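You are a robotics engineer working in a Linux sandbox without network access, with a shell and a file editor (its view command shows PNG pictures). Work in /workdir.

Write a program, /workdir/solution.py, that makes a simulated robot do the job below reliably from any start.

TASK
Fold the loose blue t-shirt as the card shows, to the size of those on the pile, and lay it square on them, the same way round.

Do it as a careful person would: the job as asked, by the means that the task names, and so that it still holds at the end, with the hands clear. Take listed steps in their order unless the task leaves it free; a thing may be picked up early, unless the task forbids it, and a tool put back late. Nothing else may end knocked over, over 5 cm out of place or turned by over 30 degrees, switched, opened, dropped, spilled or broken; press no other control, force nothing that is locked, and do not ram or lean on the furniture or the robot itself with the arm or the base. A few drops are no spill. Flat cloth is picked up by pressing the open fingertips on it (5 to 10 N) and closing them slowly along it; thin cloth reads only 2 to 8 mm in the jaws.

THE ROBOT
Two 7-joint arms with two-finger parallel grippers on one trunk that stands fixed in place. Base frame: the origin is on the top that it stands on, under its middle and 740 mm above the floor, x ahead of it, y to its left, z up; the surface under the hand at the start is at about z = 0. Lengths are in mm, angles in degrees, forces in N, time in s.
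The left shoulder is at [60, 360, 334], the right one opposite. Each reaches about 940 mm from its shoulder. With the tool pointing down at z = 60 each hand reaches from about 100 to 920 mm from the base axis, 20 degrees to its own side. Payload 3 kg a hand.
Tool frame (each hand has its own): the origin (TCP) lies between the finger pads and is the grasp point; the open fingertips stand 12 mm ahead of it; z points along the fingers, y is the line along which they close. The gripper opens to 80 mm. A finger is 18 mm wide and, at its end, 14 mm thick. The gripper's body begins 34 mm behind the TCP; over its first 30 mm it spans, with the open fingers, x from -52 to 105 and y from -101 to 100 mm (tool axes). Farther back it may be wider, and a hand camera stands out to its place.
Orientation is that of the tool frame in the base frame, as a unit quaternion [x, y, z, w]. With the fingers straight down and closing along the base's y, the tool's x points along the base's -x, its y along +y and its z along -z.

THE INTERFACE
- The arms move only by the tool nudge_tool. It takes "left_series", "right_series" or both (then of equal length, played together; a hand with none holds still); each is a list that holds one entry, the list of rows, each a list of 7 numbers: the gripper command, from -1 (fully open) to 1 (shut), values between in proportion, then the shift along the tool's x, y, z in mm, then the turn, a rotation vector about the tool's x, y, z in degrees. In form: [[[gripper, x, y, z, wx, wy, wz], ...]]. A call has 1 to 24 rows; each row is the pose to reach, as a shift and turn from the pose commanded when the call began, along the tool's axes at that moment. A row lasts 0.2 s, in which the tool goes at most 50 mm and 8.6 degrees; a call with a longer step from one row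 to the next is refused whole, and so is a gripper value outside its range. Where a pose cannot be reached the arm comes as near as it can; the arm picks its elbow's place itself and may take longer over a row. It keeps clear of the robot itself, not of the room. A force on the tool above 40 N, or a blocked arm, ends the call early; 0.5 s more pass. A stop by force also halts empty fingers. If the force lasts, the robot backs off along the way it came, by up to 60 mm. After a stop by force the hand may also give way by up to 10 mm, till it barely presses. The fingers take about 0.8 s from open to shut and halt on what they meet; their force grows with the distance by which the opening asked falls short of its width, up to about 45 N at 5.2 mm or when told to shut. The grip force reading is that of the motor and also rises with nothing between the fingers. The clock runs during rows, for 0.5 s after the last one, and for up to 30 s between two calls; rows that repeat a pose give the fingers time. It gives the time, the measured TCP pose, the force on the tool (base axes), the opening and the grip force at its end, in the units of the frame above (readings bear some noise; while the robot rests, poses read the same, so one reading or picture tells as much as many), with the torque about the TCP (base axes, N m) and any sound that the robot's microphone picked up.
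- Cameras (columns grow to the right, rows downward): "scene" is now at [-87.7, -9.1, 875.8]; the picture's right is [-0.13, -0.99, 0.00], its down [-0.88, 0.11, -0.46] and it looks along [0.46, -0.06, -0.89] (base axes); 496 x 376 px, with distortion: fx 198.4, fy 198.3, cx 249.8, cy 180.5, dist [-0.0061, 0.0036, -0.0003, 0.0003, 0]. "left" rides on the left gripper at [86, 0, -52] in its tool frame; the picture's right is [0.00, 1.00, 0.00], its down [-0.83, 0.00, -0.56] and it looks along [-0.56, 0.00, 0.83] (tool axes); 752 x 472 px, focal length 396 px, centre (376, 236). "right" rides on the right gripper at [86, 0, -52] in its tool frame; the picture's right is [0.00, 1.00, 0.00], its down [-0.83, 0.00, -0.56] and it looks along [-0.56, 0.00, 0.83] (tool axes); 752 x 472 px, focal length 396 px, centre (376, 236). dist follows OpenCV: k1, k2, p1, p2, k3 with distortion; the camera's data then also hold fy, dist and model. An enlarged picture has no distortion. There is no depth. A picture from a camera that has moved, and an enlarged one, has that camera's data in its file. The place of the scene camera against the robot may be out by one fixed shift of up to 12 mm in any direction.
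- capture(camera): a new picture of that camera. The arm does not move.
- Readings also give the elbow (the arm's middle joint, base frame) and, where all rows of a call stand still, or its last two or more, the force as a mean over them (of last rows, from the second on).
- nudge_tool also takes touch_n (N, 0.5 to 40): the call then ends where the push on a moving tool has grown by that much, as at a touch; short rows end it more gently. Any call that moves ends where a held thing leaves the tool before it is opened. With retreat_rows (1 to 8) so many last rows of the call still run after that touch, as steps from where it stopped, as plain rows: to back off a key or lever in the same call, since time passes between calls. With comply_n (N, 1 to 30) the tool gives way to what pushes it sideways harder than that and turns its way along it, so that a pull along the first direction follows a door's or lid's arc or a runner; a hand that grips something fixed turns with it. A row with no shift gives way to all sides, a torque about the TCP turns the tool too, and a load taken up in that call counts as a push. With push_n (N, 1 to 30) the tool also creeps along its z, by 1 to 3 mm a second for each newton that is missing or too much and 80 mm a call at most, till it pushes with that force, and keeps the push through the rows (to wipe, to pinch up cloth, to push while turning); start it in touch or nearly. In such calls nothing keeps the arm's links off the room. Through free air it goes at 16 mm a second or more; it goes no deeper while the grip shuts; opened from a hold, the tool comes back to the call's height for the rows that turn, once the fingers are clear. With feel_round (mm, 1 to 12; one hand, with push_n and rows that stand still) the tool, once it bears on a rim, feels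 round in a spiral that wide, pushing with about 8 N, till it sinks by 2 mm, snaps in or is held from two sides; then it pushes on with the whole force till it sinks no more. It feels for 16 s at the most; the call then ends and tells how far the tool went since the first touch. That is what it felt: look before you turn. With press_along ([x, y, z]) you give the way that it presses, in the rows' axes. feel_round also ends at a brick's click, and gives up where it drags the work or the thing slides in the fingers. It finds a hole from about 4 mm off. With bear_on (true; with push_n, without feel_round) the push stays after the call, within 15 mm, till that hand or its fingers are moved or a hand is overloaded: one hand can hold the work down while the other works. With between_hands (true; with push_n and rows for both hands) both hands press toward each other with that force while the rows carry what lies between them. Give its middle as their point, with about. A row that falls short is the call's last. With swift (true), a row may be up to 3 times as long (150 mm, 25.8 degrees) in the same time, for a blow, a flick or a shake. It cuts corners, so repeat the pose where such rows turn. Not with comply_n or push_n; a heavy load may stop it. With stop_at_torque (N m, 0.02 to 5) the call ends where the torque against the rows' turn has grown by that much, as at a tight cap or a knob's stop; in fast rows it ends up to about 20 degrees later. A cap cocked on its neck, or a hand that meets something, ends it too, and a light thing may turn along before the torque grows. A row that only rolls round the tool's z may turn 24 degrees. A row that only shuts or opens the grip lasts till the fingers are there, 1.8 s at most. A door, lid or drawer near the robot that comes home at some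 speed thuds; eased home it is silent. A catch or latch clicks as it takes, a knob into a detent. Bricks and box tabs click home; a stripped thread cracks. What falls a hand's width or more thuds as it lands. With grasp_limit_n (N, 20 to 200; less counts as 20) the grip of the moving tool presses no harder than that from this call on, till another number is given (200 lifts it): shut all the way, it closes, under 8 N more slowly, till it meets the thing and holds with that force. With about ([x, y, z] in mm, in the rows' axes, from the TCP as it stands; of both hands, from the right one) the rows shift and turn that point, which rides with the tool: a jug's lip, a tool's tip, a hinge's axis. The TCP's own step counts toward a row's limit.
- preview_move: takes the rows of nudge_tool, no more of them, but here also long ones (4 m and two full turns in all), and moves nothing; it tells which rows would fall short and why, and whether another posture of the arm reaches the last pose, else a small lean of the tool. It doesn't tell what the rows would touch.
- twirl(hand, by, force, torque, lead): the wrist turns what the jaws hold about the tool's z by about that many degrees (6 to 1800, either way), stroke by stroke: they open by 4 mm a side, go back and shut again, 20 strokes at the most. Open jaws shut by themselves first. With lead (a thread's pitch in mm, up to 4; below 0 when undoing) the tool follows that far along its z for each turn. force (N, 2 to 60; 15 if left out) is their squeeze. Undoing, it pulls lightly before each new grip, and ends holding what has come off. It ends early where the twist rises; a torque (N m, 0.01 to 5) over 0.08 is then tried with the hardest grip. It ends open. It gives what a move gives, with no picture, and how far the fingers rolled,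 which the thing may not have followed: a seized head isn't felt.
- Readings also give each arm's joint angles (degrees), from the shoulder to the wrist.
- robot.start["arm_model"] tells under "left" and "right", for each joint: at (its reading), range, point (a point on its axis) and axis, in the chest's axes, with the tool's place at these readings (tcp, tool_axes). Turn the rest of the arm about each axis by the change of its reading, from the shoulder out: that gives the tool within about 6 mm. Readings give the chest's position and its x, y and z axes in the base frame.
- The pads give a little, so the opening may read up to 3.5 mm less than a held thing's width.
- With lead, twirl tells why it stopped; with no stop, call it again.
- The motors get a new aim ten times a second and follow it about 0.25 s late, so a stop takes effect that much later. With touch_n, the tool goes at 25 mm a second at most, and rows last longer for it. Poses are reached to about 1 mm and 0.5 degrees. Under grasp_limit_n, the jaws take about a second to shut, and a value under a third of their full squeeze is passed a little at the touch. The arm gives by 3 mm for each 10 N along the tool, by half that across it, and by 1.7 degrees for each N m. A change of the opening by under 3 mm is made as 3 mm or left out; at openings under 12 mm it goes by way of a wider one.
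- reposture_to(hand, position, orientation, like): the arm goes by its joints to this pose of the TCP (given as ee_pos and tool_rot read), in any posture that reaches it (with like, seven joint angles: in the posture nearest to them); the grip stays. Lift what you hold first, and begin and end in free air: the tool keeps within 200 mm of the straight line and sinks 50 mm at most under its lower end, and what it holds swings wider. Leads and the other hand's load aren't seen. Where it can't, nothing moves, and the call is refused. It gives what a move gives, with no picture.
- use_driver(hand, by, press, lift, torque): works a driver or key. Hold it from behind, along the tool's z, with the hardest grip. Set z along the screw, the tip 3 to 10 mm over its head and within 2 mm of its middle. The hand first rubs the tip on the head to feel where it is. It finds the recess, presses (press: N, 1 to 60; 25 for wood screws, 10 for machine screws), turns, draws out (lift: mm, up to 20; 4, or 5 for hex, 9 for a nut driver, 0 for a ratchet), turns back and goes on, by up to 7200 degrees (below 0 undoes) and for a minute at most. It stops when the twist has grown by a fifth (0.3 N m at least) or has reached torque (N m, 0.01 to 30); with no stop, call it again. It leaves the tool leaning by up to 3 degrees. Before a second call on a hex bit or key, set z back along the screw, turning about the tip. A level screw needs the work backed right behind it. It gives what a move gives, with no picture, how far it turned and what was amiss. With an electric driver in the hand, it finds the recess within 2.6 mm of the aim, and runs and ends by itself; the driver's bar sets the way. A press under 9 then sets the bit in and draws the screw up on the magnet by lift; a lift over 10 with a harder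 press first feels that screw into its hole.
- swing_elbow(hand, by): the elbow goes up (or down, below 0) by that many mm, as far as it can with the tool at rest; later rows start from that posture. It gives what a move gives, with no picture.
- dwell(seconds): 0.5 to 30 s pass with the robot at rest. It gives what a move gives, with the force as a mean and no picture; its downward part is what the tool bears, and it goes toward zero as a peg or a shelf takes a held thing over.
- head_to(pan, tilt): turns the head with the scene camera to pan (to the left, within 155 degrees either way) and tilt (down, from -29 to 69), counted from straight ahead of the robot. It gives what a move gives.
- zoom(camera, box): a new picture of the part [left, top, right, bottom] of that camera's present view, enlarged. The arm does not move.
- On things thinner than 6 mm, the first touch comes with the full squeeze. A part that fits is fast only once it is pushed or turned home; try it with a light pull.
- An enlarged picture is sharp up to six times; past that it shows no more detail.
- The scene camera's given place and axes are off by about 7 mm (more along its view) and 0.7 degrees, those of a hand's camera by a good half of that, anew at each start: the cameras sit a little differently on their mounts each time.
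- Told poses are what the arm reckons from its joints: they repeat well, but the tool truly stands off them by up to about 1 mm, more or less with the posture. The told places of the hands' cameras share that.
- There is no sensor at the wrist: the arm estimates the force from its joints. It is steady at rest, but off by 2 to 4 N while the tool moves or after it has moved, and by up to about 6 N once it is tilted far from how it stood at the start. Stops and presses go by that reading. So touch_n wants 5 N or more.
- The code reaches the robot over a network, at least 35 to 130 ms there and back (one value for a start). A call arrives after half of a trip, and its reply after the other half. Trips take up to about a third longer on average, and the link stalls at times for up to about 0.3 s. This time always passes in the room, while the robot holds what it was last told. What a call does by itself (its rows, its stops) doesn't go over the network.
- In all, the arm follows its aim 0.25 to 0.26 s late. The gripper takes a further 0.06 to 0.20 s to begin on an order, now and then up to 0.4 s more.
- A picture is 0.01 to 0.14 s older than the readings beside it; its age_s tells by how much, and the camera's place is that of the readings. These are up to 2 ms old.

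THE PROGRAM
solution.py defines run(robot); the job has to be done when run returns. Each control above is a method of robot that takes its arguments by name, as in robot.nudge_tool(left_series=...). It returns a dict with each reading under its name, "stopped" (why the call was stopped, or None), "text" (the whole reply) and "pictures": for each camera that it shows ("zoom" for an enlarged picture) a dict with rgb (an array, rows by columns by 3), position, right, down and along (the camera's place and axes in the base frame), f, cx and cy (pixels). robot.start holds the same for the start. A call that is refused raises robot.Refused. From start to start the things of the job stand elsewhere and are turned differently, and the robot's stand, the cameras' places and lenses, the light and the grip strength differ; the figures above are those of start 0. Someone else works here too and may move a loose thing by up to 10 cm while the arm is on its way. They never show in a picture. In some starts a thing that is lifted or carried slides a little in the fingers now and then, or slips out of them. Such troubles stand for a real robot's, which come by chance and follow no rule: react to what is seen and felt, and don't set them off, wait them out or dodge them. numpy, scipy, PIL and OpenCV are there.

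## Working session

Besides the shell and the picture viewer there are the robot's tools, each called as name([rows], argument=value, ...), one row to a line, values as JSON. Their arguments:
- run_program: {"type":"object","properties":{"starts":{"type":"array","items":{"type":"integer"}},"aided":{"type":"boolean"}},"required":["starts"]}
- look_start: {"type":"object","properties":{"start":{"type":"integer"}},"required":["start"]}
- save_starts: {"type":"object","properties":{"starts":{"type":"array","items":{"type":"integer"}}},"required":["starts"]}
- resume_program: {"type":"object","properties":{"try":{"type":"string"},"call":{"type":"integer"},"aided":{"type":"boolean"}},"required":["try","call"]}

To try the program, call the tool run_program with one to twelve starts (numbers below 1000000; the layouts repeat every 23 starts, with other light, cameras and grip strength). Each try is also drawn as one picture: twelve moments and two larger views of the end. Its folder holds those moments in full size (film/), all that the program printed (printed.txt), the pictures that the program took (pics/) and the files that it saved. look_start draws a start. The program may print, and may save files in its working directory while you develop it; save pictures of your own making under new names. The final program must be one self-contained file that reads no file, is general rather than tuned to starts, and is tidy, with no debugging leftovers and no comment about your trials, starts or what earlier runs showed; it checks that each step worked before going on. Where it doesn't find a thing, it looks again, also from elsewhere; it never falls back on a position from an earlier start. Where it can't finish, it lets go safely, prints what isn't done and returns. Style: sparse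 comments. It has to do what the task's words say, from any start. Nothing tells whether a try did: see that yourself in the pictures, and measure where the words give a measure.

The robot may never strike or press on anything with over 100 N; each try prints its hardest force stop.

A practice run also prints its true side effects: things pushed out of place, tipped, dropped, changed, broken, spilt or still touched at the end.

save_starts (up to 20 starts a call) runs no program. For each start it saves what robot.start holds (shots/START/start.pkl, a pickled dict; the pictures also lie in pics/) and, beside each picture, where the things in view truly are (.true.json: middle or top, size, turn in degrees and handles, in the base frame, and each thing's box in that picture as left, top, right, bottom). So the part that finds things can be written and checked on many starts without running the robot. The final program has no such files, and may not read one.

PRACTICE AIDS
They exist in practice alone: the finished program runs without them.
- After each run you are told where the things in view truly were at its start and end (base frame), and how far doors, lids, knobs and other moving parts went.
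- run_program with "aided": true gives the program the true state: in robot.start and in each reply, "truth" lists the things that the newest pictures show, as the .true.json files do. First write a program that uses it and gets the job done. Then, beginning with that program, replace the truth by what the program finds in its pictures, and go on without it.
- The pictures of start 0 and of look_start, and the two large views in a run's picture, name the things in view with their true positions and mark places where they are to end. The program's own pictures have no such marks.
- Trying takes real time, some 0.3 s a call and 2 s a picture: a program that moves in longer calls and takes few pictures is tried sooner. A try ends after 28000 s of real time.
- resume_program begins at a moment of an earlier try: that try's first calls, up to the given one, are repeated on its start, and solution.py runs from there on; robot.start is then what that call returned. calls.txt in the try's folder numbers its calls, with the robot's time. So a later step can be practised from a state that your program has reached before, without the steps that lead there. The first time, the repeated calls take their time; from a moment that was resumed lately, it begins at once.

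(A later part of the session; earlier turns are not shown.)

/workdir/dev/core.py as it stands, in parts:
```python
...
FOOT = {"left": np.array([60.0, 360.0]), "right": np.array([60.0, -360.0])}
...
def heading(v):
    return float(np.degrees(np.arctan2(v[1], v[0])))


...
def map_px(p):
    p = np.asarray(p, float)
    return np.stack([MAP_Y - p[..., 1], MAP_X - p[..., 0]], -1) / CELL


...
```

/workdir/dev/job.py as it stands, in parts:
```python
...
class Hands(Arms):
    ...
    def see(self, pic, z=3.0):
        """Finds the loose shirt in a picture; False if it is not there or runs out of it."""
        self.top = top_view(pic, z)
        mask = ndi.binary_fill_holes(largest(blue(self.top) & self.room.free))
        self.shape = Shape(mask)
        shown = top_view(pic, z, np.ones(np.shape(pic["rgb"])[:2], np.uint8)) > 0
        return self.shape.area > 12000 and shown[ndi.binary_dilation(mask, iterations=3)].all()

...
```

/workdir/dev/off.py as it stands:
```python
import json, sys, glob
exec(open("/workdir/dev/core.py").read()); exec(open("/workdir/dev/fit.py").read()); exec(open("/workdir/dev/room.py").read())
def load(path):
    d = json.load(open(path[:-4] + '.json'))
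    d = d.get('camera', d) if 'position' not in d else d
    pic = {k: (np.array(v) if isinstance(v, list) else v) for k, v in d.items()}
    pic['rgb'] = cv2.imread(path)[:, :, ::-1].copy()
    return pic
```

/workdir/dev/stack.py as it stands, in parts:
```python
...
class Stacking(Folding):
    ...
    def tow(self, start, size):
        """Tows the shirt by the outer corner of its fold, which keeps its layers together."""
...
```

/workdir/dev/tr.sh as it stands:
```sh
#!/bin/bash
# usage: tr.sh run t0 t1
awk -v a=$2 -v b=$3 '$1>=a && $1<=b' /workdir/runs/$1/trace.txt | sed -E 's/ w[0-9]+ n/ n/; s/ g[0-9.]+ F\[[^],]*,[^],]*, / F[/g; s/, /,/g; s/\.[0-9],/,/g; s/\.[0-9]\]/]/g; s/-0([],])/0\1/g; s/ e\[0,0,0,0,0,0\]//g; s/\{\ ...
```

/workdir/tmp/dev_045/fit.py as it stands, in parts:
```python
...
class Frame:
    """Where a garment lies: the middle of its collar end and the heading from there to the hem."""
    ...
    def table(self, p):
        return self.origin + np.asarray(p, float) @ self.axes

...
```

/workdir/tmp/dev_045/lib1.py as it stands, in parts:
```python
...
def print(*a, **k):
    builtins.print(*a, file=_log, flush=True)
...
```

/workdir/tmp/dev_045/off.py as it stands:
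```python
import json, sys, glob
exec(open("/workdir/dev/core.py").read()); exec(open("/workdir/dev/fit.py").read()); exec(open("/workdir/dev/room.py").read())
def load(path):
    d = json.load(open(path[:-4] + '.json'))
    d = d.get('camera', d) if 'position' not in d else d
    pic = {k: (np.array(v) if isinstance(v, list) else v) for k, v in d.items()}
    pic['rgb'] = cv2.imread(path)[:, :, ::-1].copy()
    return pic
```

```bash
cd /workdir; dev/tr.sh 053_start23 205 233; echo; dev/tr.sh 053_start41 205 232; echo; dev/tr.sh 053_start35 205 240; ls runs/053_start23; grep -n "" runs/053_start23/calls.txt | tail -32 | cut -c1-250
```

```text
205.5 n2 l [173,74,39] e[0,1,0,0,0,0] q[163,-38,-109,167,54,-7,-140] w40.2 F[0] | r [188,-81,39] e[0,-1,0,0,0,0] q[70,11,-9,161,92,30,-164] w40.2 F[0]
206.6 n3 {'touch_n': 16} l [173,73,33] e[0,0,16,0,0,0] q[164,-39,-113,169,38,-8,-127] w40.2 F[-1] | r [188,-80,27] e[0,0,10,0,0,0] q[70,14,-9,160,95,31,-167] w40.2 F[3]
207.5 n4 {'touch_n': 12} l [172,74,32] e[-1,1,14,0,0,0] q[164,-40,-114,169,38,-9,-128] w40.2 F[0]
208.3 n1 {'touch_n': 12} r [188,-80,27] e[0,0,10,0,0,0] q[70,14,-9,160,95,31,-167] w40.2 F[3]
209.2 n2 l [172,74,32] q[164,-40,-114,169,37,-9,-128] w0.0 F[0] | r [188,-80,27] e[0,0,10,0,0,0] q[70,14,-9,160,95,31,-167] w1.2 F[3]
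210.9 n3 l [172,74,81] q[145,-29,-93,173,34,2,-118] w40.2 F[0] | r [188,-80,77] e[0,0,10,0,0,0] q[70,1,-9,166,81,29,-152] w40.2 F[-1]
213.6 n8 l [300,132,378] e[1,2,-1,0,0,0] q[56,-42,-25,149,15,74,-101] w80.0 F[0] | r [300,-130,389] e[0,-1,10,0,0,0] q[44,-39,-14,147,21,78,-107] w80.0 F[-1]
217.9 n19 l [393,72,618] e[2,3,-1,0,0,0] q[23,1,9,73,18,128,40] w80.0 F[0] | r [360,-420,440] e[0,-1,10,0,0,0] q[-17,-47,4,143,3,83,-14] w80.0 F[-2]
218.9 repost right [360,-419,429] q[-10,-47,-1,145,0,82,-11]
224.1 n22 l [224,78,99] e[0,1,-1,0,1,0] q[94,-3,-41,164,67,31,-144] w40.2 F[1] | r [238,-88,99] q[69,-3,-19,164,64,33,-145] w40.2 F[1]
228.2 n2 l [174,74,38] e[-1,1,-1,0,1,0] q[163,-39,-109,167,56,-7,-143] w40.2 F[0] | r [193,-81,39] e[-1,0,0,0,0,0] q[74,11,-13,161,92,31,-164] w40.2 F[0]
229.4 n3 {'touch_n': 16} l [174,73,33] e[0,0,16,0,0,0] q[164,-40,-112,168,46,-8,-135] w40.2 F[1] | r [193,-81,27] e[0,0,10,0,0,0] q[74,14,-13,160,94,32,-167] w40.2 F[1]
230.4 n4 {'touch_n': 12} l [175,74,30] e[1,1,13,0,0,0] q[164,-39,-116,170,28,-9,-122] w40.2 F[0]
231.2 n1 {'touch_n': 12} r [193,-81,27] e[0,0,10,0,0,0] q[74,14,-13,160,94,32,-167] w40.2 F[1]
232.1 n2 l [175,74,30] q[164,-39,-116,169,29,-8,-122] w0.0 F[0] | r [193,-81,27] e[0,0,10,0,0,0] q[74,14,-13,160,94,32,-167] w1.6 F[1]

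205.6 n2 l [177,77,49] e[0,1,10,0,0,0] q[160,-35,-106,168,56,-4,-141] w40.0 F[-1] | r [193,-78,39] e[-1,0,0,0,0,0] q[95,13,-34,161,93,36,-163] w40.0 F[1]
207.1 n3 {'touch_n': 16} l [177,77,28] e[0,1,10,0,0,0] q[164,-40,-116,169,35,-9,-126] w40.0 F[-1] | r [194,-78,19] e[0,0,1,0,0,0] q[94,19,-32,159,98,39,-168] w40.0 F[4]
208.4 n2 l [177,77,28] e[0,1,10,0,0,0] q[164,-40,-116,169,35,-9,-127] w0.0 F[-2] | r [195,-77,19] e[1,1,2,0,0,0] q[94,19,-32,158,97,38,-167] w3.2 F[4]
210.0 n3 l [178,77,77] e[0,1,10,0,0,0] q[146,-29,-94,173,36,2,-120] w40.0 F[-3] | r [194,-78,67] q[95,5,-34,164,84,32,-155] w40.3 F[0]
212.8 n8 l [300,132,389] e[0,2,10,0,0,0] q[56,-42,-23,148,15,75,-100] w80.0 F[-2] | r [299,-130,380] q[56,-41,-24,149,15,74,-102] w80.0 F[1]
217.2 n19 l [393,72,629] e[2,3,10,0,0,0] q[23,2,10,70,18,130,41] w80.0 F[-3] | r [359,-420,429] q[-8,-47,-2,145,-2,82,-9] w80.0 F[0]
218.1 repost right [360,-420,429] q[-9,-47,-2,145,-1,82,-10]
223.3 n22 l [220,74,109] e[0,1,10,0,0,0] q[93,-7,-39,166,64,28,-139] w40.0 F[-2] | r [242,-86,100] e[1,0,0,0,0,0] q[91,-2,-42,163,62,33,-144] w40.0 F[2]
227.3 n2 l [170,66,49] e[0,1,10,0,0,0] q[162,-37,-106,167,56,-7,-138] w40.0 F[-1] | r [193,-82,39] q[95,13,-34,161,92,36,-164] w40.0 F[1]
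228.6 n3 {'touch_n': 16} l [171,66,37] e[1,1,20,0,0,0] q[164,-39,-113,169,33,-10,-121] w40.0 F[-1] | r [193,-83,23] e[0,0,5,0,0,0] q[94,18,-33,160,96,38,-168] w40.0 F[1]
229.6 n5 {'touch_n': 12} l [171,67,35] e[1,3,18,0,0,0] q[164,-40,-114,169,33,-10,-122] w40.0 F[-1]
230.4 n1 {'touch_n': 12} r [193,-83,23] e[0,0,5,0,0,0] q[94,18,-33,160,96,38,-168] w40.0 F[1]
231.7 n2 l [171,67,35] q[164,-40,-114,170,32,-10,-122] w0.0 F[-2] | r [193,-83,23] e[0,0,5,0,0,0] q[94,18,-33,160,96,38,-167] w2.6 F[1]

206.9 n22 l [225,78,100] e[0,1,0,0,0,0] q[110,-5,-57,165,64,29,-142] w40.0 F[2] | r [231,-87,100] e[0,-1,0,0,0,0] q[55,-3,-4,165,66,33,-144] w39.6 F[0]
210.1 n2 l [177,75,39] e[-1,1,0,0,0,0] q[163,-37,-109,167,54,-6,-140] w40.0 F[0] | r [188,-75,39] q[60,11,2,161,91,28,-163] w39.6 F[0]
211.2 n3 {'touch_n': 16} l [177,75,33] e[0,1,16,0,0,0] q[164,-39,-111,167,53,-8,-140] w40.0 F[0] | r [187,-75,27] e[-1,0,10,0,0,0] q[60,14,2,159,94,28,-166] w39.6 F[0]
212.3 n4 {'touch_n': 12} l [177,76,28] e[0,2,11,0,0,0] q[164,-40,-117,169,30,-9,-123] w40.0 F[0]
213.0 n1 {'touch_n': 12} r [187,-75,27] e[-1,0,10,0,0,0] q[60,14,2,159,94,28,-166] w39.6 F[0]
214.6 n2 l [177,76,28] e[-1,2,11,0,0,0] q[164,-40,-117,169,30,-9,-123] w0.0 F[0] | r [187,-75,27] e[-1,0,10,0,0,0] q[60,14,2,159,94,28,-166] w2.9 F[0]
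216.3 n3 l [177,76,78] e[-1,2,11,0,0,0] q[145,-30,-95,173,30,2,-116] w40.0 F[0] | r [188,-75,77] e[0,0,10,0,0,0] q[59,1,2,165,81,29,-151] w40.0 F[-1]
219.2 n8 l [298,135,390] e[-1,5,10,0,0,0] q[54,-42,-22,148,16,76,-102] w79.9 F[0] | r [300,-130,390] e[0,-1,10,0,0,0] q[37,-38,-8,147,24,80,-110] w79.9 F[-1]
223.6 n19 l [393,76,631] e[-1,6,11,0,0,-1] q[21,2,11,70,18,130,41] w79.9 F[0] | r [359,-420,439] e[0,0,10,0,0,0] q[-23,-47,8,143,6,84,-18] w79.9 F[0]
224.5 repost left [394,70,620] q[21,1,12,72,18,128,41]
225.6 repost right [359,-420,430] q[-10,-47,-1,145,-1,82,-11]
230.8 n22 l [225,76,100] e[0,-1,0,0,0,0] q[90,-3,-37,164,67,30,-143] w40.0 F[0] | r [232,-89,100] e[-1,-1,0,0,0,0] q[58,-3,-8,165,66,33,-145] w40.0 F[0]
235.9 n2 l [178,74,39] e[1,0,0,0,0,0] q[-14,35,71,163,73,-3,-156] w40.0 F[1] | r [191,-77,39] q[63,11,-2,161,91,29,-164] w40.0 F[0]
237.7 n3 {'touch_n': 16} l [177,74,18] e[0,0,1,0,0,0] q[-14,46,66,163,62,-12,-152] w40.0 F[4] | r [191,-77,18] e[0,0,1,0,0,0] q[62,16,-2,158,96,30,-169] w39.6 F[4]
239.1 n2 l [178,74,19] e[1,0,1,0,0,0] q[-13,45,66,163,62,-11,-152] w3.2 F[5] | r [192,-76,18] e[1,1,1,0,0,0] q[62,16,-2,158,96,30,-169] w3.6 F[3]
calls.txt
film
film.png
k01_s0.pkl
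k02_rope.pkl
k03_s1.pkl
k04_s2.pkl
k05_s3.pkl
k06_side.pkl
k07_side.pkl
k08_pack.pkl
k09_pack.pkl
k10_pack.pkl
log.txt
pics
printed.txt
solution.py
trace.txt
v01_s0.png
v02_rope.png
v03_s1.png
v04_s2.png
v05_s3.png
v06_side.png
v07_side.png
v08_pack.png
v09_pack.png
v10_pack.png
109:109 196.0 s nudge_tool
110:110 197.0 s reposture_to
111:111 197.1 s capture
112:112 202.2 s nudge_tool
113:113 203.1 s swing_elbow
114:114 203.1 s capture
115:115 203.3 s capture
116:116 205.5 s nudge_tool
117:117 206.6 s nudge_tool
118:118 207.5 s nudge_tool
119:119 208.3 s nudge_tool
120:120 209.2 s nudge_tool
121:121 210.9 s nudge_tool
122:122 213.6 s nudge_tool
123:123 217.9 s nudge_tool
124:124 218.9 s reposture_to
125:125 219.0 s capture
126:126 224.1 s nudge_tool
127:127 224.9 s swing_elbow
128:128 225.8 s swing_elbow
129:129 225.9 s capture
130:130 226.0 s capture
131:131 228.2 s nudge_tool
132:132 229.4 s nudge_tool
133:133 230.4 s nudge_tool
134:134 231.2 s nudge_tool
135:135 232.1 s nudge_tool
136:136 233.7 s nudge_tool
137:137 236.3 s nudge_tool
138:138 240.7 s nudge_tool
139:139 241.5 s reposture_to
140:140 241.6 s capture
```

```bash
cd /workdir; for k in 32 37 45; do echo == $k; sed -n '/FLAT/,$p' runs/053_start$k/log.txt | grep -v truth | cut -c1-330 | head -34; done
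```

```text
== 32
FLAT
  hem 1.13 [1.3, 2.2, 6.4] [58.8, 54.7]
  hem 31.39 [44.7, 113.8, 173.9] [-138.4, -70.1]
  hem 180.05 [2.5, 98.0, 172.4] [-29.4, -36.7]
  hem 150.81 [6.0, 36.7, 73.0] [15.8, 63.6]
  take right [292.1, 241.0] [-0.1, 0.0] 56.0
  fine right [-2.0, -2.0] [-7.7, -0.4]
  take right [284.4, 240.6] [-0.1, 0.0] 54.25
  pinch 123.8 {'right': ([284.8, 241.0, 14.5], 3.1, 1.1)}
  take left [631.8, 152.2] [-0.1, 18.0] 18.93
  fine left [2.0, 4.0] [2.3, 3.5]
  take left [634.1, 155.7] [-0.1, 18.0] 16.65
  pinch 129.8 {'left': ([633.6, 154.8, 16.5], 3.1, 6.5)}
  edges [96.0, 104.0] [84.8, 84.9, 83.0, 87.2, 91.4, 95.7] [189.2, 255.1, 251.0, 170.8, 166.6, 162.4] 483.19
  take left [297.5, -254.9] [-0.1, 0.0] 56.0
  fine left [2.0, 2.0] [3.4, 2.1]
  take left [300.9, -252.7] [-0.1, 0.0] 56.0
  pinch 152.5 {'left': ([301.5, -252.8, 15.1], 3.1, 4.1)}
  take right [648.2, -149.7] [-0.1, 24.0] 9.21
  fine right [-6.0, -6.0] [11.4, 1.3]
  take right [659.5, -148.4] [-0.1, 30.0] 4.48
  pinch 159.7 {'right': ([659.7, -147.8, 17.1], 1.9, 2.9)}
163.6 STOP stopped in row 3 (right hand): the force on the tool passed its limit at 40 N (the readings are from after the stop); th
163.6 SHORT left [301.8, -237.4, 27.1, 0.0, 0.1, -0.5] aim [301.5, 36.7, 28.0, -0.1, 0.0, 0.0] [94.0, 47.8, -27.4, 102.2, 33.8, 37.9, 47.2] left joints allow a turn about the tool's z of: [110.0, -80.0] / right joints allow a turn about the tool's z of: [180.0, -110.0] / stopped in row 3 (right hand): the force on the tool passe
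163.6 SHORT right [661.8, -136.9, 18.2, -0.6, 31.9, 1.4] aim [659.7, -79.8, 28.0, -0.1, 36.0, 0.0] [45.6, 48.9, -29.9, 117.6, -31.9, -13.8, 64.0] left joints allow a turn about the tool's z of: [110.0, -80.0] / right joints allow a turn about the tool's z of: [180.0, -110.0] / stopped in row 3 (right hand): the force on the tool
163.6 TROUBLE a move fell short
165.8 STOP stopped in row 3 (left hand): the arm was blocked (arm near the other arm); the commanded pose is now the measured one
165.8 SHORT left [300.6, -237.9, 93.6, -0.1, -0.2, 0.2] aim [301.8, 130.0, 380.0, 0.0, 0.1, 0.0] [96.5, 40.3, -30.9, 104.1, 28.8, 43.9, 50.2] left hand out of reach, approached as far as the arm can: row 3 (row 3: the arm would meet the other arm; short by 36.0 mm and 0.0 degrees) / right hand out of reach, approached as far as 
165.8 SHORT right [634.5, -135.9, 89.7, -0.6, 32.0, 0.1] aim [426.0, -136.9, 380.0, -0.6, 31.9, 0.0] [52.2, 35.8, -34.5, 127.3, -32.7, -8.6, 62.4] left hand out of reach, approached as far as the arm can: row 3 (row 3: the arm would meet the other arm; short by 36.0 mm and 0.0 degrees) / right hand out of reach, approached as fa
168.9 STOP stopped in row 4 (left hand): the arm was blocked (arm near the other arm); the commanded pose is now the measured one
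168.9 SHORT left [315.4, -197.1, 164.5, 0.1, -3.6, -0.1] aim [396.0, 70.0, 620.0, 0.0, -27.0, 0.0] [96.0, 28.0, -33.5, 111.1, 24.5, 49.1, 48.7] left hand out of reach, approached as far as the arm can: row 3 (row 3: the arm would meet the other arm; short by 13.0 mm and 1.0 degrees) / right hand out of reach, approached as far a
168.9 SHORT right [598.1, -173.6, 135.6, -0.6, 28.1, -0.1] aim [360.0, -420.0, 430.0, 0.0, 0.0, 0.0] [-3.3, 19.9, 17.0, 130.5, -77.8, 11.7, 86.6] left hand out of reach, approached as far as the arm can: row 3 (row 3: the arm would meet the other arm; short by 13.0 mm and 1.0 degrees) / right hand out of reach, approached as far
  edges [105.1, 102.3] [78.8, 80.9, 81.0, 83.2, 85.4, 83.7] [199.2, 257.1, 261.0, 180.8, 176.6, 172.4] 487.0
  take left [298.6, -253.5] [-0.1, 0.0] 56.0
== 37
FLAT
  hem 4.62 [1.0, 2.5, 15.0] [31.1, 33.2]
  hem 184.3 [3.8, 98.4, 173.0] [-29.6, -15.4]
  hem 209.24 [14.5, 39.4, 65.6] [59.9, -7.1]
  take right [341.5, 229.4] [3.8, 0.0] 56.0
  fine right [6.0, -2.0] [3.6, -1.8]
  take right [345.1, 227.6] [3.8, 0.0] 56.0
  pinch 136.1 {'right': ([346.0, 228.6, 15.8], 4.1, 5.1)}
  take left [644.9, 204.9] [3.8, 0.0] 31.2
  fine left [2.0, 0.0] [5.0, -1.0]
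  take left [649.9, 203.9] [3.8, 0.0] 26.17
  pinch 143.3 {'left': ([650.0, 203.9, 15.2], 3.1, 3.6)}
  edges [96.0, 104.0] [94.5, 93.8, 89.7, 91.5, 96.8, 103.1] [183.6, 208.3, 222.2, 170.5, 167.1, 160.0] 487.56
  swing right [46, 7, -26, 100, 3, 73, 16] [165, -303, 638] [46, 7, -26, 100, 3, 74, 16] [165, -303, 638] [0.4, -1.7, 0.7, -0.2, -0.0, 0.0]
  take left [369.0, -184.5] [3.8, 0.0] 20.93
  fine left [6.0, -2.0] [3.2, -3.7]
  take left [372.1, -188.2] [3.8, 0.0] 16.3
  pinch 164.4 {'left': ([373.2, -188.6, 15.0], 4.1, 5.7)}
  take right [666.7, -92.6] [3.8, 6.0] 15.36
  swing right [42, 37, -19, 105, 16, 35, 10] [266, -210, 538] [33, 36, -10, 106, 6, 34, 17] [278, -234, 542] [0.5, 0.3, -0.4, -0.1, -0.1, 0.0]
  fine right [6.0, -6.0] [10.1, -2.1]
  take right [676.8, -94.6] [3.8, 18.0] 18.02
  pinch 173.5 {'right': ([677.3, -93.8, 17.1], 3.6, 4.4)}
174.7 SHORT left [369.1, -142.8, 51.0, 4.0, -0.1, 0.1] aim [356.9, 39.2, 28.0, 3.8, 0.0, 0.0] [39.0, 35.3, 18.6, 116.6, -20.7, 31.4, 76.4] left hand out of reach, approached as far as the arm can: row 3 (row 3: the arm would meet the other arm; short by 16.0 mm and 0.0 degrees) / left joints allow a turn about the tool's z of: [
174.7 SHORT right [675.7, -74.8, 30.8, 3.8, 18.0, 0.1] aim [671.7, -18.2, 28.0, 3.8, 12.0, 0.0] [38.0, 45.4, -12.5, 107.2, 4.9, 11.9, 22.0] left hand out of reach, approached as far as the arm can: row 3 (row 3: the arm would meet the other arm; short by 16.0 mm and 0.0 degrees) / left joints allow a turn about the tool's z of: 
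174.7 TROUBLE a move fell short
175.8 SHORT left [369.5, -143.2, 65.5, 3.9, -0.0, -0.1] aim [369.1, -142.8, 101.0, 4.0, -0.1, 0.0] [38.4, 33.5, 19.4, 117.2, -19.9, 32.4, 75.7] left hand out of reach, approached as far as the arm can: row 2 (row 2: the arm would meet the other arm; short by 11.0 mm and 0.0 degrees) / left joints allow a turn about the tool's z 
175.8 SHORT right [674.8, -75.3, 56.1, 3.8, 18.0, 0.1] aim [675.7, -74.8, 80.8, 3.8, 18.0, 0.0] [38.6, 41.9, -13.2, 108.8, 4.4, 13.8, 22.0] left hand out of reach, approached as far as the arm can: row 2 (row 2: the arm would meet the other arm; short by 11.0 mm and 0.0 degrees) / left joints allow a turn about the tool's z of: 
178.9 SHORT left [369.1, -142.6, 102.3, 3.9, -0.0, -0.1] aim [369.5, 130.0, 380.0, 3.9, -0.0, 0.0] [109.4, 42.8, -53.0, 115.5, 48.2, 46.7, 31.6] left hand out of reach, approached as far as the arm can: row 2 (row 2: the arm would meet the other arm; short by 7.0 mm and 0.0 degrees) / left joints allow a turn about the tool's z 
178.9 SHORT right [655.9, -75.4, 109.7, 4.0, 18.0, -0.2] aim [470.0, -130.0, 380.0, 3.8, 18.0, 0.0] [50.9, 35.1, -24.1, 114.3, 16.3, 17.7, 13.8] left hand out of reach, approached as far as the arm can: row 2 (row 2: the arm would meet the other arm; short by 7.0 mm and 0.0 degrees) / left joints allow a turn about the tool's z 
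180.3 SHORT left [370.5, -138.3, 111.5, 3.9, -0.3, 0.1] aim [440.0, 70.0, 620.0, 0.0, -27.0, 0.0] [109.7, 41.5, -54.0, 116.0, 47.1, 47.7, 31.8] left hand out of reach, approached as far as the arm can: row 1 (row 1: the arm would meet the other arm; short by 37.0 mm and 2.0 degrees) / left joints allow a turn about the tool's z 
180.3 SHORT right [631.0, -102.8, 136.2, 3.8, 16.6, -0.3] aim [360.0, -420.0, 430.0, 0.0, 0.0, 0.0] [52.7, 27.6, -26.9, 121.6, 14.2, 19.0, 13.6] left hand out of reach, approached as far as the arm can: row 1 (row 1: the arm would meet the other arm; short by 37.0 mm and 2.0 degrees) / left joints allow a turn about the tool's z
CRASH )
    ~~~~~~~~~^^^^^
== 45
FLAT
  hem 3.29 [1.4, 2.7, 15.3] [27.9, 13.6]
  hem 183.37 [2.7, 98.0, 173.4] [-22.8, -13.7]
  hem 193.24 [9.4, 25.3, 54.1] [17.9, -22.6]
  take right [308.4, 179.9] [2.3, 0.0] 56.0
  fine right [0.0, 0.0] [-6.0, -0.7]
  take right [302.4, 179.2] [2.3, 0.0] 56.0
  pinch 120.8 {'right': ([300.7, 178.4, 15.2], 3.7, 2.0)}
  take left [680.6, 163.2] [2.3, 18.0] 20.16
  fine left [0.0, 2.0] [5.3, 0.6]
  take left [685.9, 163.8] [2.3, 18.0] 14.9
  pinch 128.1 {'left': ([685.7, 164.2, 16.9], 3.1, 4.1)}
  edges [96.0, 104.0] [85.5, 87.0, 88.6, 93.6, 99.9, 103.8] [185.6, 195.2, 193.6, 170.2, 168.2, 154.9] 486.61
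  take left [330.9, -193.3] [2.3, 0.0] 56.0
  fine left [-2.0, 0.0] [-15.5, 2.3]
  take left [315.4, -191.0] [2.3, 0.0] 56.0
  pinch 151.9 {'left': ([315.9, -191.0, 15.0], 3.7, 2.7)}
  take right [690.0, -136.5] [2.3, 24.0] 17.39
  fine right [-2.0, 0.0] [8.5, 8.8]
  take right [698.5, -127.7] [2.3, 24.0] 8.85
  pinch 159.8 {'right': ([698.7, -128.2, 17.5], 3.3, 4.1)}
165.1 SHORT left [309.3, -38.4, 99.7, 2.4, -0.0, -0.1] aim [309.2, 130.0, 380.0, 2.3, 0.0, 0.0] [29.0, 14.5, 26.7, 142.9, -15.5, 24.8, 71.4] left hand out of reach, approached as far as the arm can: row 2 (row 2: the arm would meet the other arm; short by 10.0 mm and 0.0 degrees) / left joints allow a turn about the tool's z of:
165.1 SHORT right [660.0, -54.1, 109.7, 2.2, 29.7, 0.3] aim [476.0, -130.0, 380.0, 2.3, 30.0, 0.0] [51.5, 36.7, -25.0, 117.0, -8.2, 3.2, 40.3] left hand out of reach, approached as far as the arm can: row 2 (row 2: the arm would meet the other arm; short by 10.0 mm and 0.0 degrees) / left joints allow a turn about the tool's z o
166.3 SHORT left [332.2, -19.9, 187.7, 2.1, -4.4, -0.2] aim [446.0, 70.0, 620.0, 0.0, -27.0, 0.0] [20.7, 0.8, 32.8, 141.2, 5.0, 40.7, 51.7] left hand out of reach, approached as far as the arm can: row 3 (row 3: the arm would meet the other arm; short by 44.0 mm and 2.0 degrees) / left joints allow a turn about the tool's z of: 
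166.3 SHORT right [585.3, -144.9, 189.6, 2.3, 22.6, 0.0] aim [360.0, -420.0, 430.0, 0.0, 0.0, 0.0] [50.5, 11.2, -28.4, 137.4, -13.2, 11.9, 33.7] left hand out of reach, approached as far as the arm can: row 3 (row 3: the arm would meet the other arm; short by 44.0 mm and 2.0 degrees) / left joints allow a turn about the tool's z
  edges [103.0, 94.2] [76.6, 79.3, 82.7, 88.1, 94.1, 96.2] [91.5, 92.6, 95.5, 101.0, 102.8, 98.0] 487.02
  take left [233.9, 53.7] [-131.8, 30.0] 9.96
  take right [251.6, -100.0] [138.2, 30.0] 9.96
  swing left [63, 4, -15, 155, 64, 35, -142] [125, 279, 644] [63, 4, -15, 155, 64, 35, -142] [125, 279, 644] [0.1, -0.1, 0.1, 0.2, 0.1, -0.1]
  fine left [-8.0, 0.0] [-1.7, -5.7]
  take left [232.3, 48.1] [-131.8, 30.0] 9.96
  fine right [-6.0, 0.0] [0.3, 7.1]
  take right [252.0, -92.9] [138.2, 30.0] 9.96
  pinch 182.6 {'left': ([233.4, 47.6, 19.1], 2.5, 2.6), 'right': ([251.6, -90.0, 20.1], 2.8, 2.8)}
```

```bash
cd /workdir; ls runs/*/plan.pkl; cat dev/ends.py; cat tmp/t26.py; grep -h -E "TOW|END tow|^pile" runs/053*/log.txt | cut -c1-260
```

```text
runs/053_start30/plan.pkl
runs/053_start32/plan.pkl
runs/053_start34/plan.pkl
runs/053_start35/plan.pkl
runs/053_start38/plan.pkl
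runs/053_start45/plan.pkl
# usage: ends.py cols tag dirs... ; package on the pile in the pile's frame, with heights
import sys; exec(open('/workdir/dev/off.py').read()); exec(open('/workdir/dev/see.py').read()); import pickle, os
cols=int(sys.argv[1]); ims=[]
for f in sys.argv[3:]:
    if not os.path.exists(f+f'/{sys.argv[2]}.pkl'): continue
    d=pickle.load(open(f+f'/{sys.argv[2]}.pkl','rb')); P=Frame(*d['pile'][:2]); H=d['pile'][2]; pics=d['pics']
    g=np.arange(180,-180,-2.0); xy=P.table(np.stack(np.meshgrid(g[10:-10],g),-1)); Z=relief(pics,xy,np.arange(-10,140,2.0))+4
    g=np.arange(180,-180,-1.0); xy=P.table(np.stack(np.meshgrid(g[20:-20],g),-1))
    im=cv2.remap(np.asarray(pics[0]['rgb']),project(pics[0],np.dstack([xy,np.full(xy.shape[:2],H+12)])).astype(np.float32),None,cv2.INTER_CUBIC)[:,:,::-1].astype(np.float32)
    b=warmth(im[:,:,::-1])<-0.3; m=np.median(im[...,0][b]); im=np.where(b[...,None],im*(im[...,0]/m)[...,None]**1.2*170/m,im*0.8).clip(0,255).astype(np.uint8)
    col=cv2.resize(cv2.applyColorMap(np.clip((Z-H)*255/50,0,255).astype(np.uint8),cv2.COLORMAP_JET),(160,180)); col[~(cv2.resize(ndi.binary_fill_holes(b).astype(np.uint8),(160,180))>0)]=0
    cv2.rectangle(im,(160-107,180-122),(160+107,180+122),(0,255,0),1); cv2.putText(im,f.split('start')[-1],(2,14),0,.5,(0,255,255),1)
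    for t in d['truth'] or []:
        if t['name']=='blue t-shirt':
            for p in t['corners']: v,u=P.own(p); cv2.circle(im,(int(160-v),int(180-u)),2,(0,0,255),-1)
    ims.append(np.hstack([im,np.vstack([col,col*0])]) if os.environ.get('Z') else im)
ims+=[ims[0]*0]*(-len(ims)%cols)
if os.path.exists('/workdir/tmp/m.png'): os.remove('/workdir/tmp/m.png')
cv2.imwrite('/workdir/tmp/m.png',np.vstack([np.hstack(ims[i:i+cols]) for i in range(0,len(ims),cols)]))
exec(open('/workdir/dev/off.py').read()); exec(open('/workdir/dev/see.py').read()); exec(open('/workdir/dev/tow.py').read()); import pickle,re,ast
obs={1:12,2:-7,3:1,4:-4,5:11,8:-2,13:8,19:11,20:-5}; D=[]
for k in obs:
    L=open(f'runs/048_start{k}/log.txt').read().split('\n'); g=lambda p:[l for l in L if l.startswith(p)][-1]
    num=lambda l:[float(v) for v in re.findall(r'-?\d+\.?\d*',l)]
    r,p,t=num(g('room')),num(g('pile')),num(g('TOW')); R=Room(r[0],Frame(r[1:3],r[3])); P=Frame(p[:2],p[2]); S=Frame(t[:2],t[2])
    hand,_,pull,end=tow_plan(S,S.table(t[5:7]),P,R); D.append((k,hand,pull[0],end.heading-P.heading))
def sim(hand,p0,delta,hitch,hitch2):
    a=p0-delta; H=resample(hand,5.0)
    for i,(u,v) in enumerate(zip(H,H[1:])): a+=np.degrees(np.sin(np.radians(heading(v-u)-a))*5/(hitch if i<len(H)-70 else hitch2))
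    return a+delta
for name,f,x0 in (('2',lambda x:(x[0],x[1],x[1]),[10,150]),('3',lambda x:x,[10,150,150])):
    res=lambda x:[sim(h,p0,*f(x))-sim(h,p0,0,185,185)+e-obs[k] for k,h,p0,e in D]
    s=least_squares(res,x0); print(s.x.round(1),s.fun.round(1))
pile [104.1, -572.5] 12.87 62.0 [([102.0, -571.0, 52.0], 14.0)]
TOW [580.0, -19.6] 4.76 [200.5, 243.8] [-77.4, -102.7] [32.0, -672.6] 748.95
235.0 END tow [[-91, -112], [-103, 117], [87, 134], [91, -94]] top 105.0 [([102.0, -571.0, 52.0], 14.0)]
pile [36.7, -625.4] -5.39 61.0 []
TOW [554.0, -24.0] 0.0 [192.0, 248.0] [-76.3, -112.8] [-73.1, -695.6] 845.2
280.8 END tow [[-106, 123], [75, 138], [79, -106], [-90, -120]] top 95.0 [([32.0, -621.0, 52.0], -6.0)]
pile [122.6, -585.7] -13.01 60.0 [([121.0, -580.0, 52.0], -13.0)]
TOW [584.9, 51.3] 2.12 [196.4, 244.2] [-69.1, -103.3] [15.3, -636.0] 909.39
232.7 END tow [[-88, 114], [104, 114], [93, -118], [-85, -109]] top 96.0 [([121.0, -580.0, 52.0], -13.0)]
pile [54.3, -652.4] -20.2 61.0 [([52.0, -650.0, 52.0], -19.0)]
TOW [531.0, -9.0] 0.0 [198.0, 238.0] [-76.6, -94.6] [-52.9, -698.9] 869.8
297.9 END tow [[-74, 127], [110, 120], [82, -115], [-80, -108]] top 104.0 [([52.0, -650.0, 52.0], -19.0)]
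pile [105.3, -617.5] 7.72 64.0 [([104.0, -620.0, 52.0], 9.0)]
TOW [555.3, -0.2] 2.6 [194.5, 246.6] [-81.9, -116.8] [11.0, -717.0] 791.88
256.5 END tow [[-99, -125], [-100, 122], [89, 121], [76, -115]] top 103.0 [([104.0, -620.0, 52.0], 9.0)]
pile [112.9, -587.3] 1.47 60.0 [([110.0, -585.0, 52.0], 2.0)]
pile [257.0, -663.5] 7.76 64.0 [([258.0, -662.0, 52.0], 9.0)]
TOW [592.5, -6.7] 3.62 [207.6, 245.0] [-79.5, -102.2] [176.9, -758.7] 780.28
242.9 END tow [[-94, -110], [-120, 122], [71, 150], [90, -92]] top 102.0 [([258.0, -662.0, 52.0], 9.0)]
```

```bash
cd /workdir; python dev/ends.py 3 tow runs/053_start{30,34,35,38,45} $(dirname $(ls runs/053*/tow.pkl | grep -v -E "30|34|35|38|45")) 2>&1 | tail -8
```

```text
(no output)
```

View /workdir/tmp/m.png

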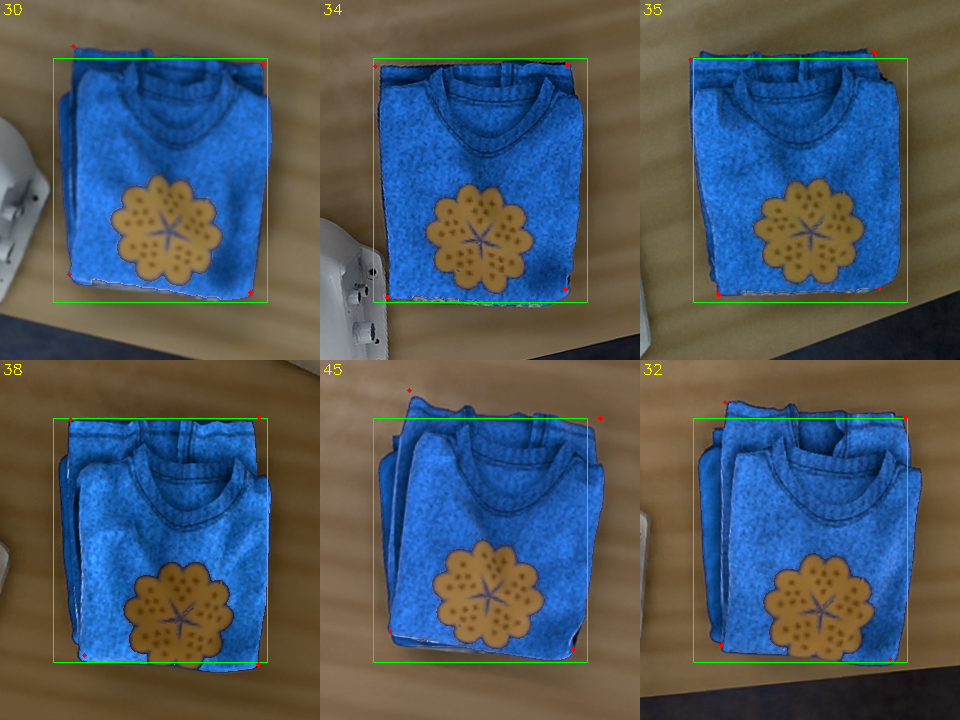

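```bash
cd /workdir; python - <<'E'
import pickle,glob
for k in (30,32,34,35,38,45):
    d=pickle.load(open(f'runs/053_start{k}/tow.pkl','rb'))
    for t in d['truth']:
        if t['name']=='blue t-shirt': print(k,{a:b for a,b in t.items() if a not in('box','name')})
print([t for t in d['truth'] if t['name']!='blue t-shirt'])
E
for k in 30 32 34 35 38 45; do grep -E "edges|PACK|  span .* \[" runs/053_start$k/log.txt | tail -3| cut -c1-200; done
```

```text
30 {'centre': [100.0, -580.0, 76.0], 'corners': [[15.0, -686.0, 86.0], [241.0, -647.0, 68.0], [215.0, -458.0, 67.0], [-8.0, -505.0, 81.0]], 'top_z': 105.0, 'own_corners': [[229.0, -524.0, 65.0], [230.0, -608.0, 80.0], [55.0, -632.0, 71.0], [77.0, -533.0, 79.0]], 'lies_open': 0.26, 'neck': [201.0, -565.0, 68.0]}
32 {'centre': [25.0, -639.0, 74.0], 'corners': [[149.0, -742.0, 53.0], [181.0, -564.0, 59.0], [-61.0, -537.0, 91.0], [-91.0, -704.0, 83.0]], 'top_z': 95.0, 'own_corners': [[174.0, -627.0, 61.0], [155.0, -681.0, 77.0], [18.0, -585.0, 70.0], [23.0, -697.0, 75.0]], 'lies_open': 0.26, 'neck': [115.0, -666.0, 76.0]}
34 {'centre': [109.0, -580.0, 75.0], 'corners': [[214.0, -697.0, 63.0], [257.0, -510.0, 63.0], [29.0, -469.0, 73.0], [-3.0, -644.0, 81.0]], 'top_z': 96.0, 'own_corners': [[240.0, -582.0, 75.0], [228.0, -641.0, 73.0], [69.0, -642.0, 76.0], [98.0, -515.0, 72.0]], 'lies_open': 0.26, 'neck': [210.0, -616.0, 69.0]}
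35 {'centre': [53.0, -647.0, 75.0], 'corners': [[148.0, -766.0, 68.0], [205.0, -591.0, 60.0], [-25.0, -536.0, 76.0], [-75.0, -690.0, 67.0]], 'top_z': 104.0, 'own_corners': [[190.0, -653.0, 73.0], [162.0, -701.0, 71.0], [52.0, -628.0, 70.0], [70.0, -585.0, 71.0]], 'lies_open': 0.27, 'neck': [147.0, -678.0, 71.0]}
38 {'centre': [86.0, -633.0, 76.0], 'corners': [[-5.0, -732.0, 85.0], [240.0, -700.0, 60.0], [213.0, -513.0, 63.0], [-19.0, -558.0, 86.0]], 'top_z': 103.0, 'own_corners': [[225.0, -582.0, 76.0], [229.0, -637.0, 79.0], [53.0, -664.0, 74.0], [11.0, -579.0, 78.0]], 'lies_open': 0.27, 'neck': [185.0, -638.0, 80.0]}
45 {'centre': [257.0, -677.0, 75.0], 'corners': [[161.0, -771.0, 69.0], [394.0, -766.0, 47.0], [396.0, -573.0, 61.0], [154.0, -587.0, 78.0]], 'top_z': 102.0, 'own_corners': [[396.0, -627.0, 56.0], [394.0, -710.0, 70.0], [217.0, -751.0, 77.0], [205.0, -617.0, 82.0]], 'lies_open': 0.28, 'neck': [356.0, -684.0, 68.0]}
[{'name': 'folded blue t-shirt', 'centre': [258.0, -662.0, 52.0], 'size': [215.0, 244.0, 21.0], 'yaw': -81.0, 'tilt': 0, 'foot_top_z': [41.0, 62.0]}]
  edges [109.8, 92.5] [71.3, 72.4, 75.2, 81.7, 87.6, 91.8] [99.0, 100.7, 101.2, 104.8, 106.0, 98.2] 487.1
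  span 157.97 37.04 [80.1, -76.0] [12.0, 35.9] 486.87 [[660.1, 70.7], [646.9, -86.7]]
PACK [200.5, 243.8] 0.95
  edges [105.1, 102.3] [68.8, 68.9, 69.0, 73.2, 73.4, 71.7] [95.2, 95.1, 97.0, 100.8, 106.6, 106.4] 491.05
  span 143.81 21.96 [70.7, -72.9] [19.2, 26.5] 488.48 [[618.0, 48.0], [608.2, -95.4]]
PACK [192.0, 248.0] 0.75
  edges [95.2, 98.0] [95.5, 94.8, 88.2, 87.3, 88.0, 86.2] [80.4, 83.4, 86.0, 92.3, 99.6, 103.1] 487.78
  span 151.96 30.0 [76.6, -75.3] [27.8, 30.8] 490.1 [[662.9, 138.8], [664.9, -13.1]]
PACK [196.4, 244.2] 0.94
PACK [188.0, 494.0] 0.94
  span 152.38 30.71 [78.5, -73.4] [26.5, 38.8] 489.86 [[616.0, 77.9], [604.7, -74.0]]
PACK [198.0, 238.0] 0.95
  edges [98.0, 91.0] [88.4, 88.0, 85.5, 88.7, 91.8, 93.1] [81.8, 84.1, 86.7, 89.4, 90.2, 88.9] 489.3
  span 152.47 30.49 [79.3, -73.1] [22.6, 21.0] 485.71 [[611.3, 82.7], [614.0, -69.7]]
PACK [194.5, 246.6] 0.75
  edges [103.0, 94.2] [76.6, 79.3, 82.7, 88.1, 94.1, 96.2] [91.5, 92.6, 95.5, 101.0, 102.8, 98.0] 487.02
  span 142.36 20.71 [71.9, -70.0] [22.6, 34.3] 488.78 [[668.0, 72.7], [664.3, -69.6]]
PACK [207.6, 245.0] 0.97
```

```bash
cd /workdir; cat dev/off.py; ls runs/*/end.pkl runs/*/tow.pkl | tr '\n' ' '; cat > tmp/t30.py <<'E'
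exec(open('/workdir/dev/off.py').read()); exec(open('/workdir/dev/see.py').read()); exec(open('/workdir/dev/tow.py').read()); import pickle
ims=[]
for k in (30,32,34,35,38,45):
    d=pickle.load(open(f'runs/053_start{k}/plan.pkl','rb')); h=d['hand']; dirs=[round(heading(b-a)) for a,b in zip(h,h[1:])]
    print(k,'pile',round(d['pile'][1]),'dirs',dirs[::2],'pull',np.round(d['pull'][::4]).tolist(), 'model end', round(d['start'][1]+d['pull'][-1]-d['pull'][0]-d['pile'][1],1))
    im=np.zeros((470,820,3),np.uint8); P=Frame(*d['pile'][:2]); S=Frame(*d['start']); C=Frame(*d['card'])
    L=lambda p,c,cl=True: cv2.polylines(im,[np.round(map_px(p)).astype(np.int32)],cl,c,1)
    box=np.array([(1,1),(1,-1),(-1,-1),(-1,1)])*(107,122)
    L(P.table(box),(0,255,0));L(S.table(box),(255,255,0));L(h,(0,255,255),False);L(C.table([(0,200),(0,0),(-300,0)]),(255,255,255),False)
    cv2.circle(im,tuple(np.round(map_px(FOOT['right'])).astype(int).tolist()),43,(0,0,255)); ims.append(im[40:470,270:770])
cv2.imwrite('tmp/m.png',cv2.resize(np.vstack([np.hstack(ims[:3]),np.hstack(ims[3:])]),None,fx=.7,fy=.7,interpolation=cv2.INTER_AREA))
E
python tmp/t30.py
```

```text
import json, sys, glob
exec(open("/workdir/dev/core.py").read()); exec(open("/workdir/dev/fit.py").read()); exec(open("/workdir/dev/room.py").read())
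def load(path):
    d = json.load(open(path[:-4] + '.json'))
    d = d.get('camera', d) if 'position' not in d else d
    pic = {k: (np.array(v) if isinstance(v, list) else v) for k, v in d.items()}
    pic['rgb'] = cv2.imread(path)[:, :, ::-1].copy()
    return pic
runs/048_start1/end.pkl runs/048_start13/end.pkl runs/048_start19/end.pkl runs/048_start2/end.pkl runs/048_start20/end.pkl runs/048_start3/end.pkl runs/048_start4/end.pkl runs/048_start5/end.pkl runs/048_start8/end.pkl runs/050_start5/end.pkl runs/051_start5/end.pkl runs/052_start6/end.pkl runs/052_start7/end.pkl runs/052_start9/end.pkl runs/053_start30/tow.pkl runs/053_start32/tow.pkl runs/053_start34/tow.pkl runs/053_start35/tow.pkl runs/053_start38/tow.pkl runs/053_start45/tow.pkl 30 pile 13 dirs [-135, -133, -134, -135, -136, -132, -116, -98, -106, -124, -137, -149] pull [-146.0, -138.0, -136.0, -133.0, -113.0, -119.0, -138.0] model end -0.3
32 pile -5 dirs [-132, -122, -113, -107, -105, -108, -118, -133, -144, -155, -162, -166] pull [-154.0, -132.0, -115.0, -110.0, -125.0, -145.0, -159.0] model end -0.0
34 pile -13 dirs [-154, -148, -138, -124, -106, -90, -86, -88, -106, -132, -157, 177] pull [-152.0, -149.0, -131.0, -103.0, -94.0, -121.0, -167.0] model end 0.0
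35 pile -20 dirs [-128, -119, -111, -106, -105, -106, -111, -120, -132, -147, -164, 179] pull [-149.0, -128.0, -113.0, -108.0, -116.0, -138.0, -169.0] model end 0.0
38 pile 8 dirs [-127, -118, -110, -107, -107, -110, -116, -124, -132, -140, -146, -151] pull [-150.0, -128.0, -114.0, -111.0, -120.0, -133.0, -145.0] model end -0.0
45 pile 8 dirs [-122, -112, -103, -98, -96, -97, -101, -108, -117, -129, -141, -153] pull [-146.0, -123.0, -107.0, -100.0, -105.0, -121.0, -142.0] model end 0.0
```

View /workdir/tmp/m.png

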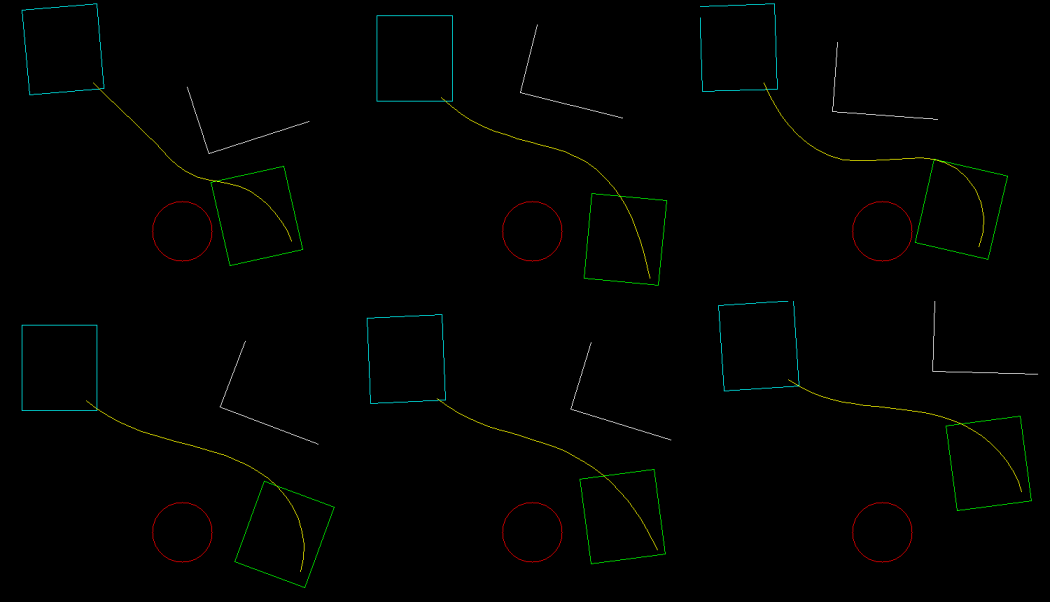

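```bash
cd /workdir; Z=1 python dev/ends.py 3 tow runs/053_start{30,34,35,38,45,32}
```

```text
(no output)
```

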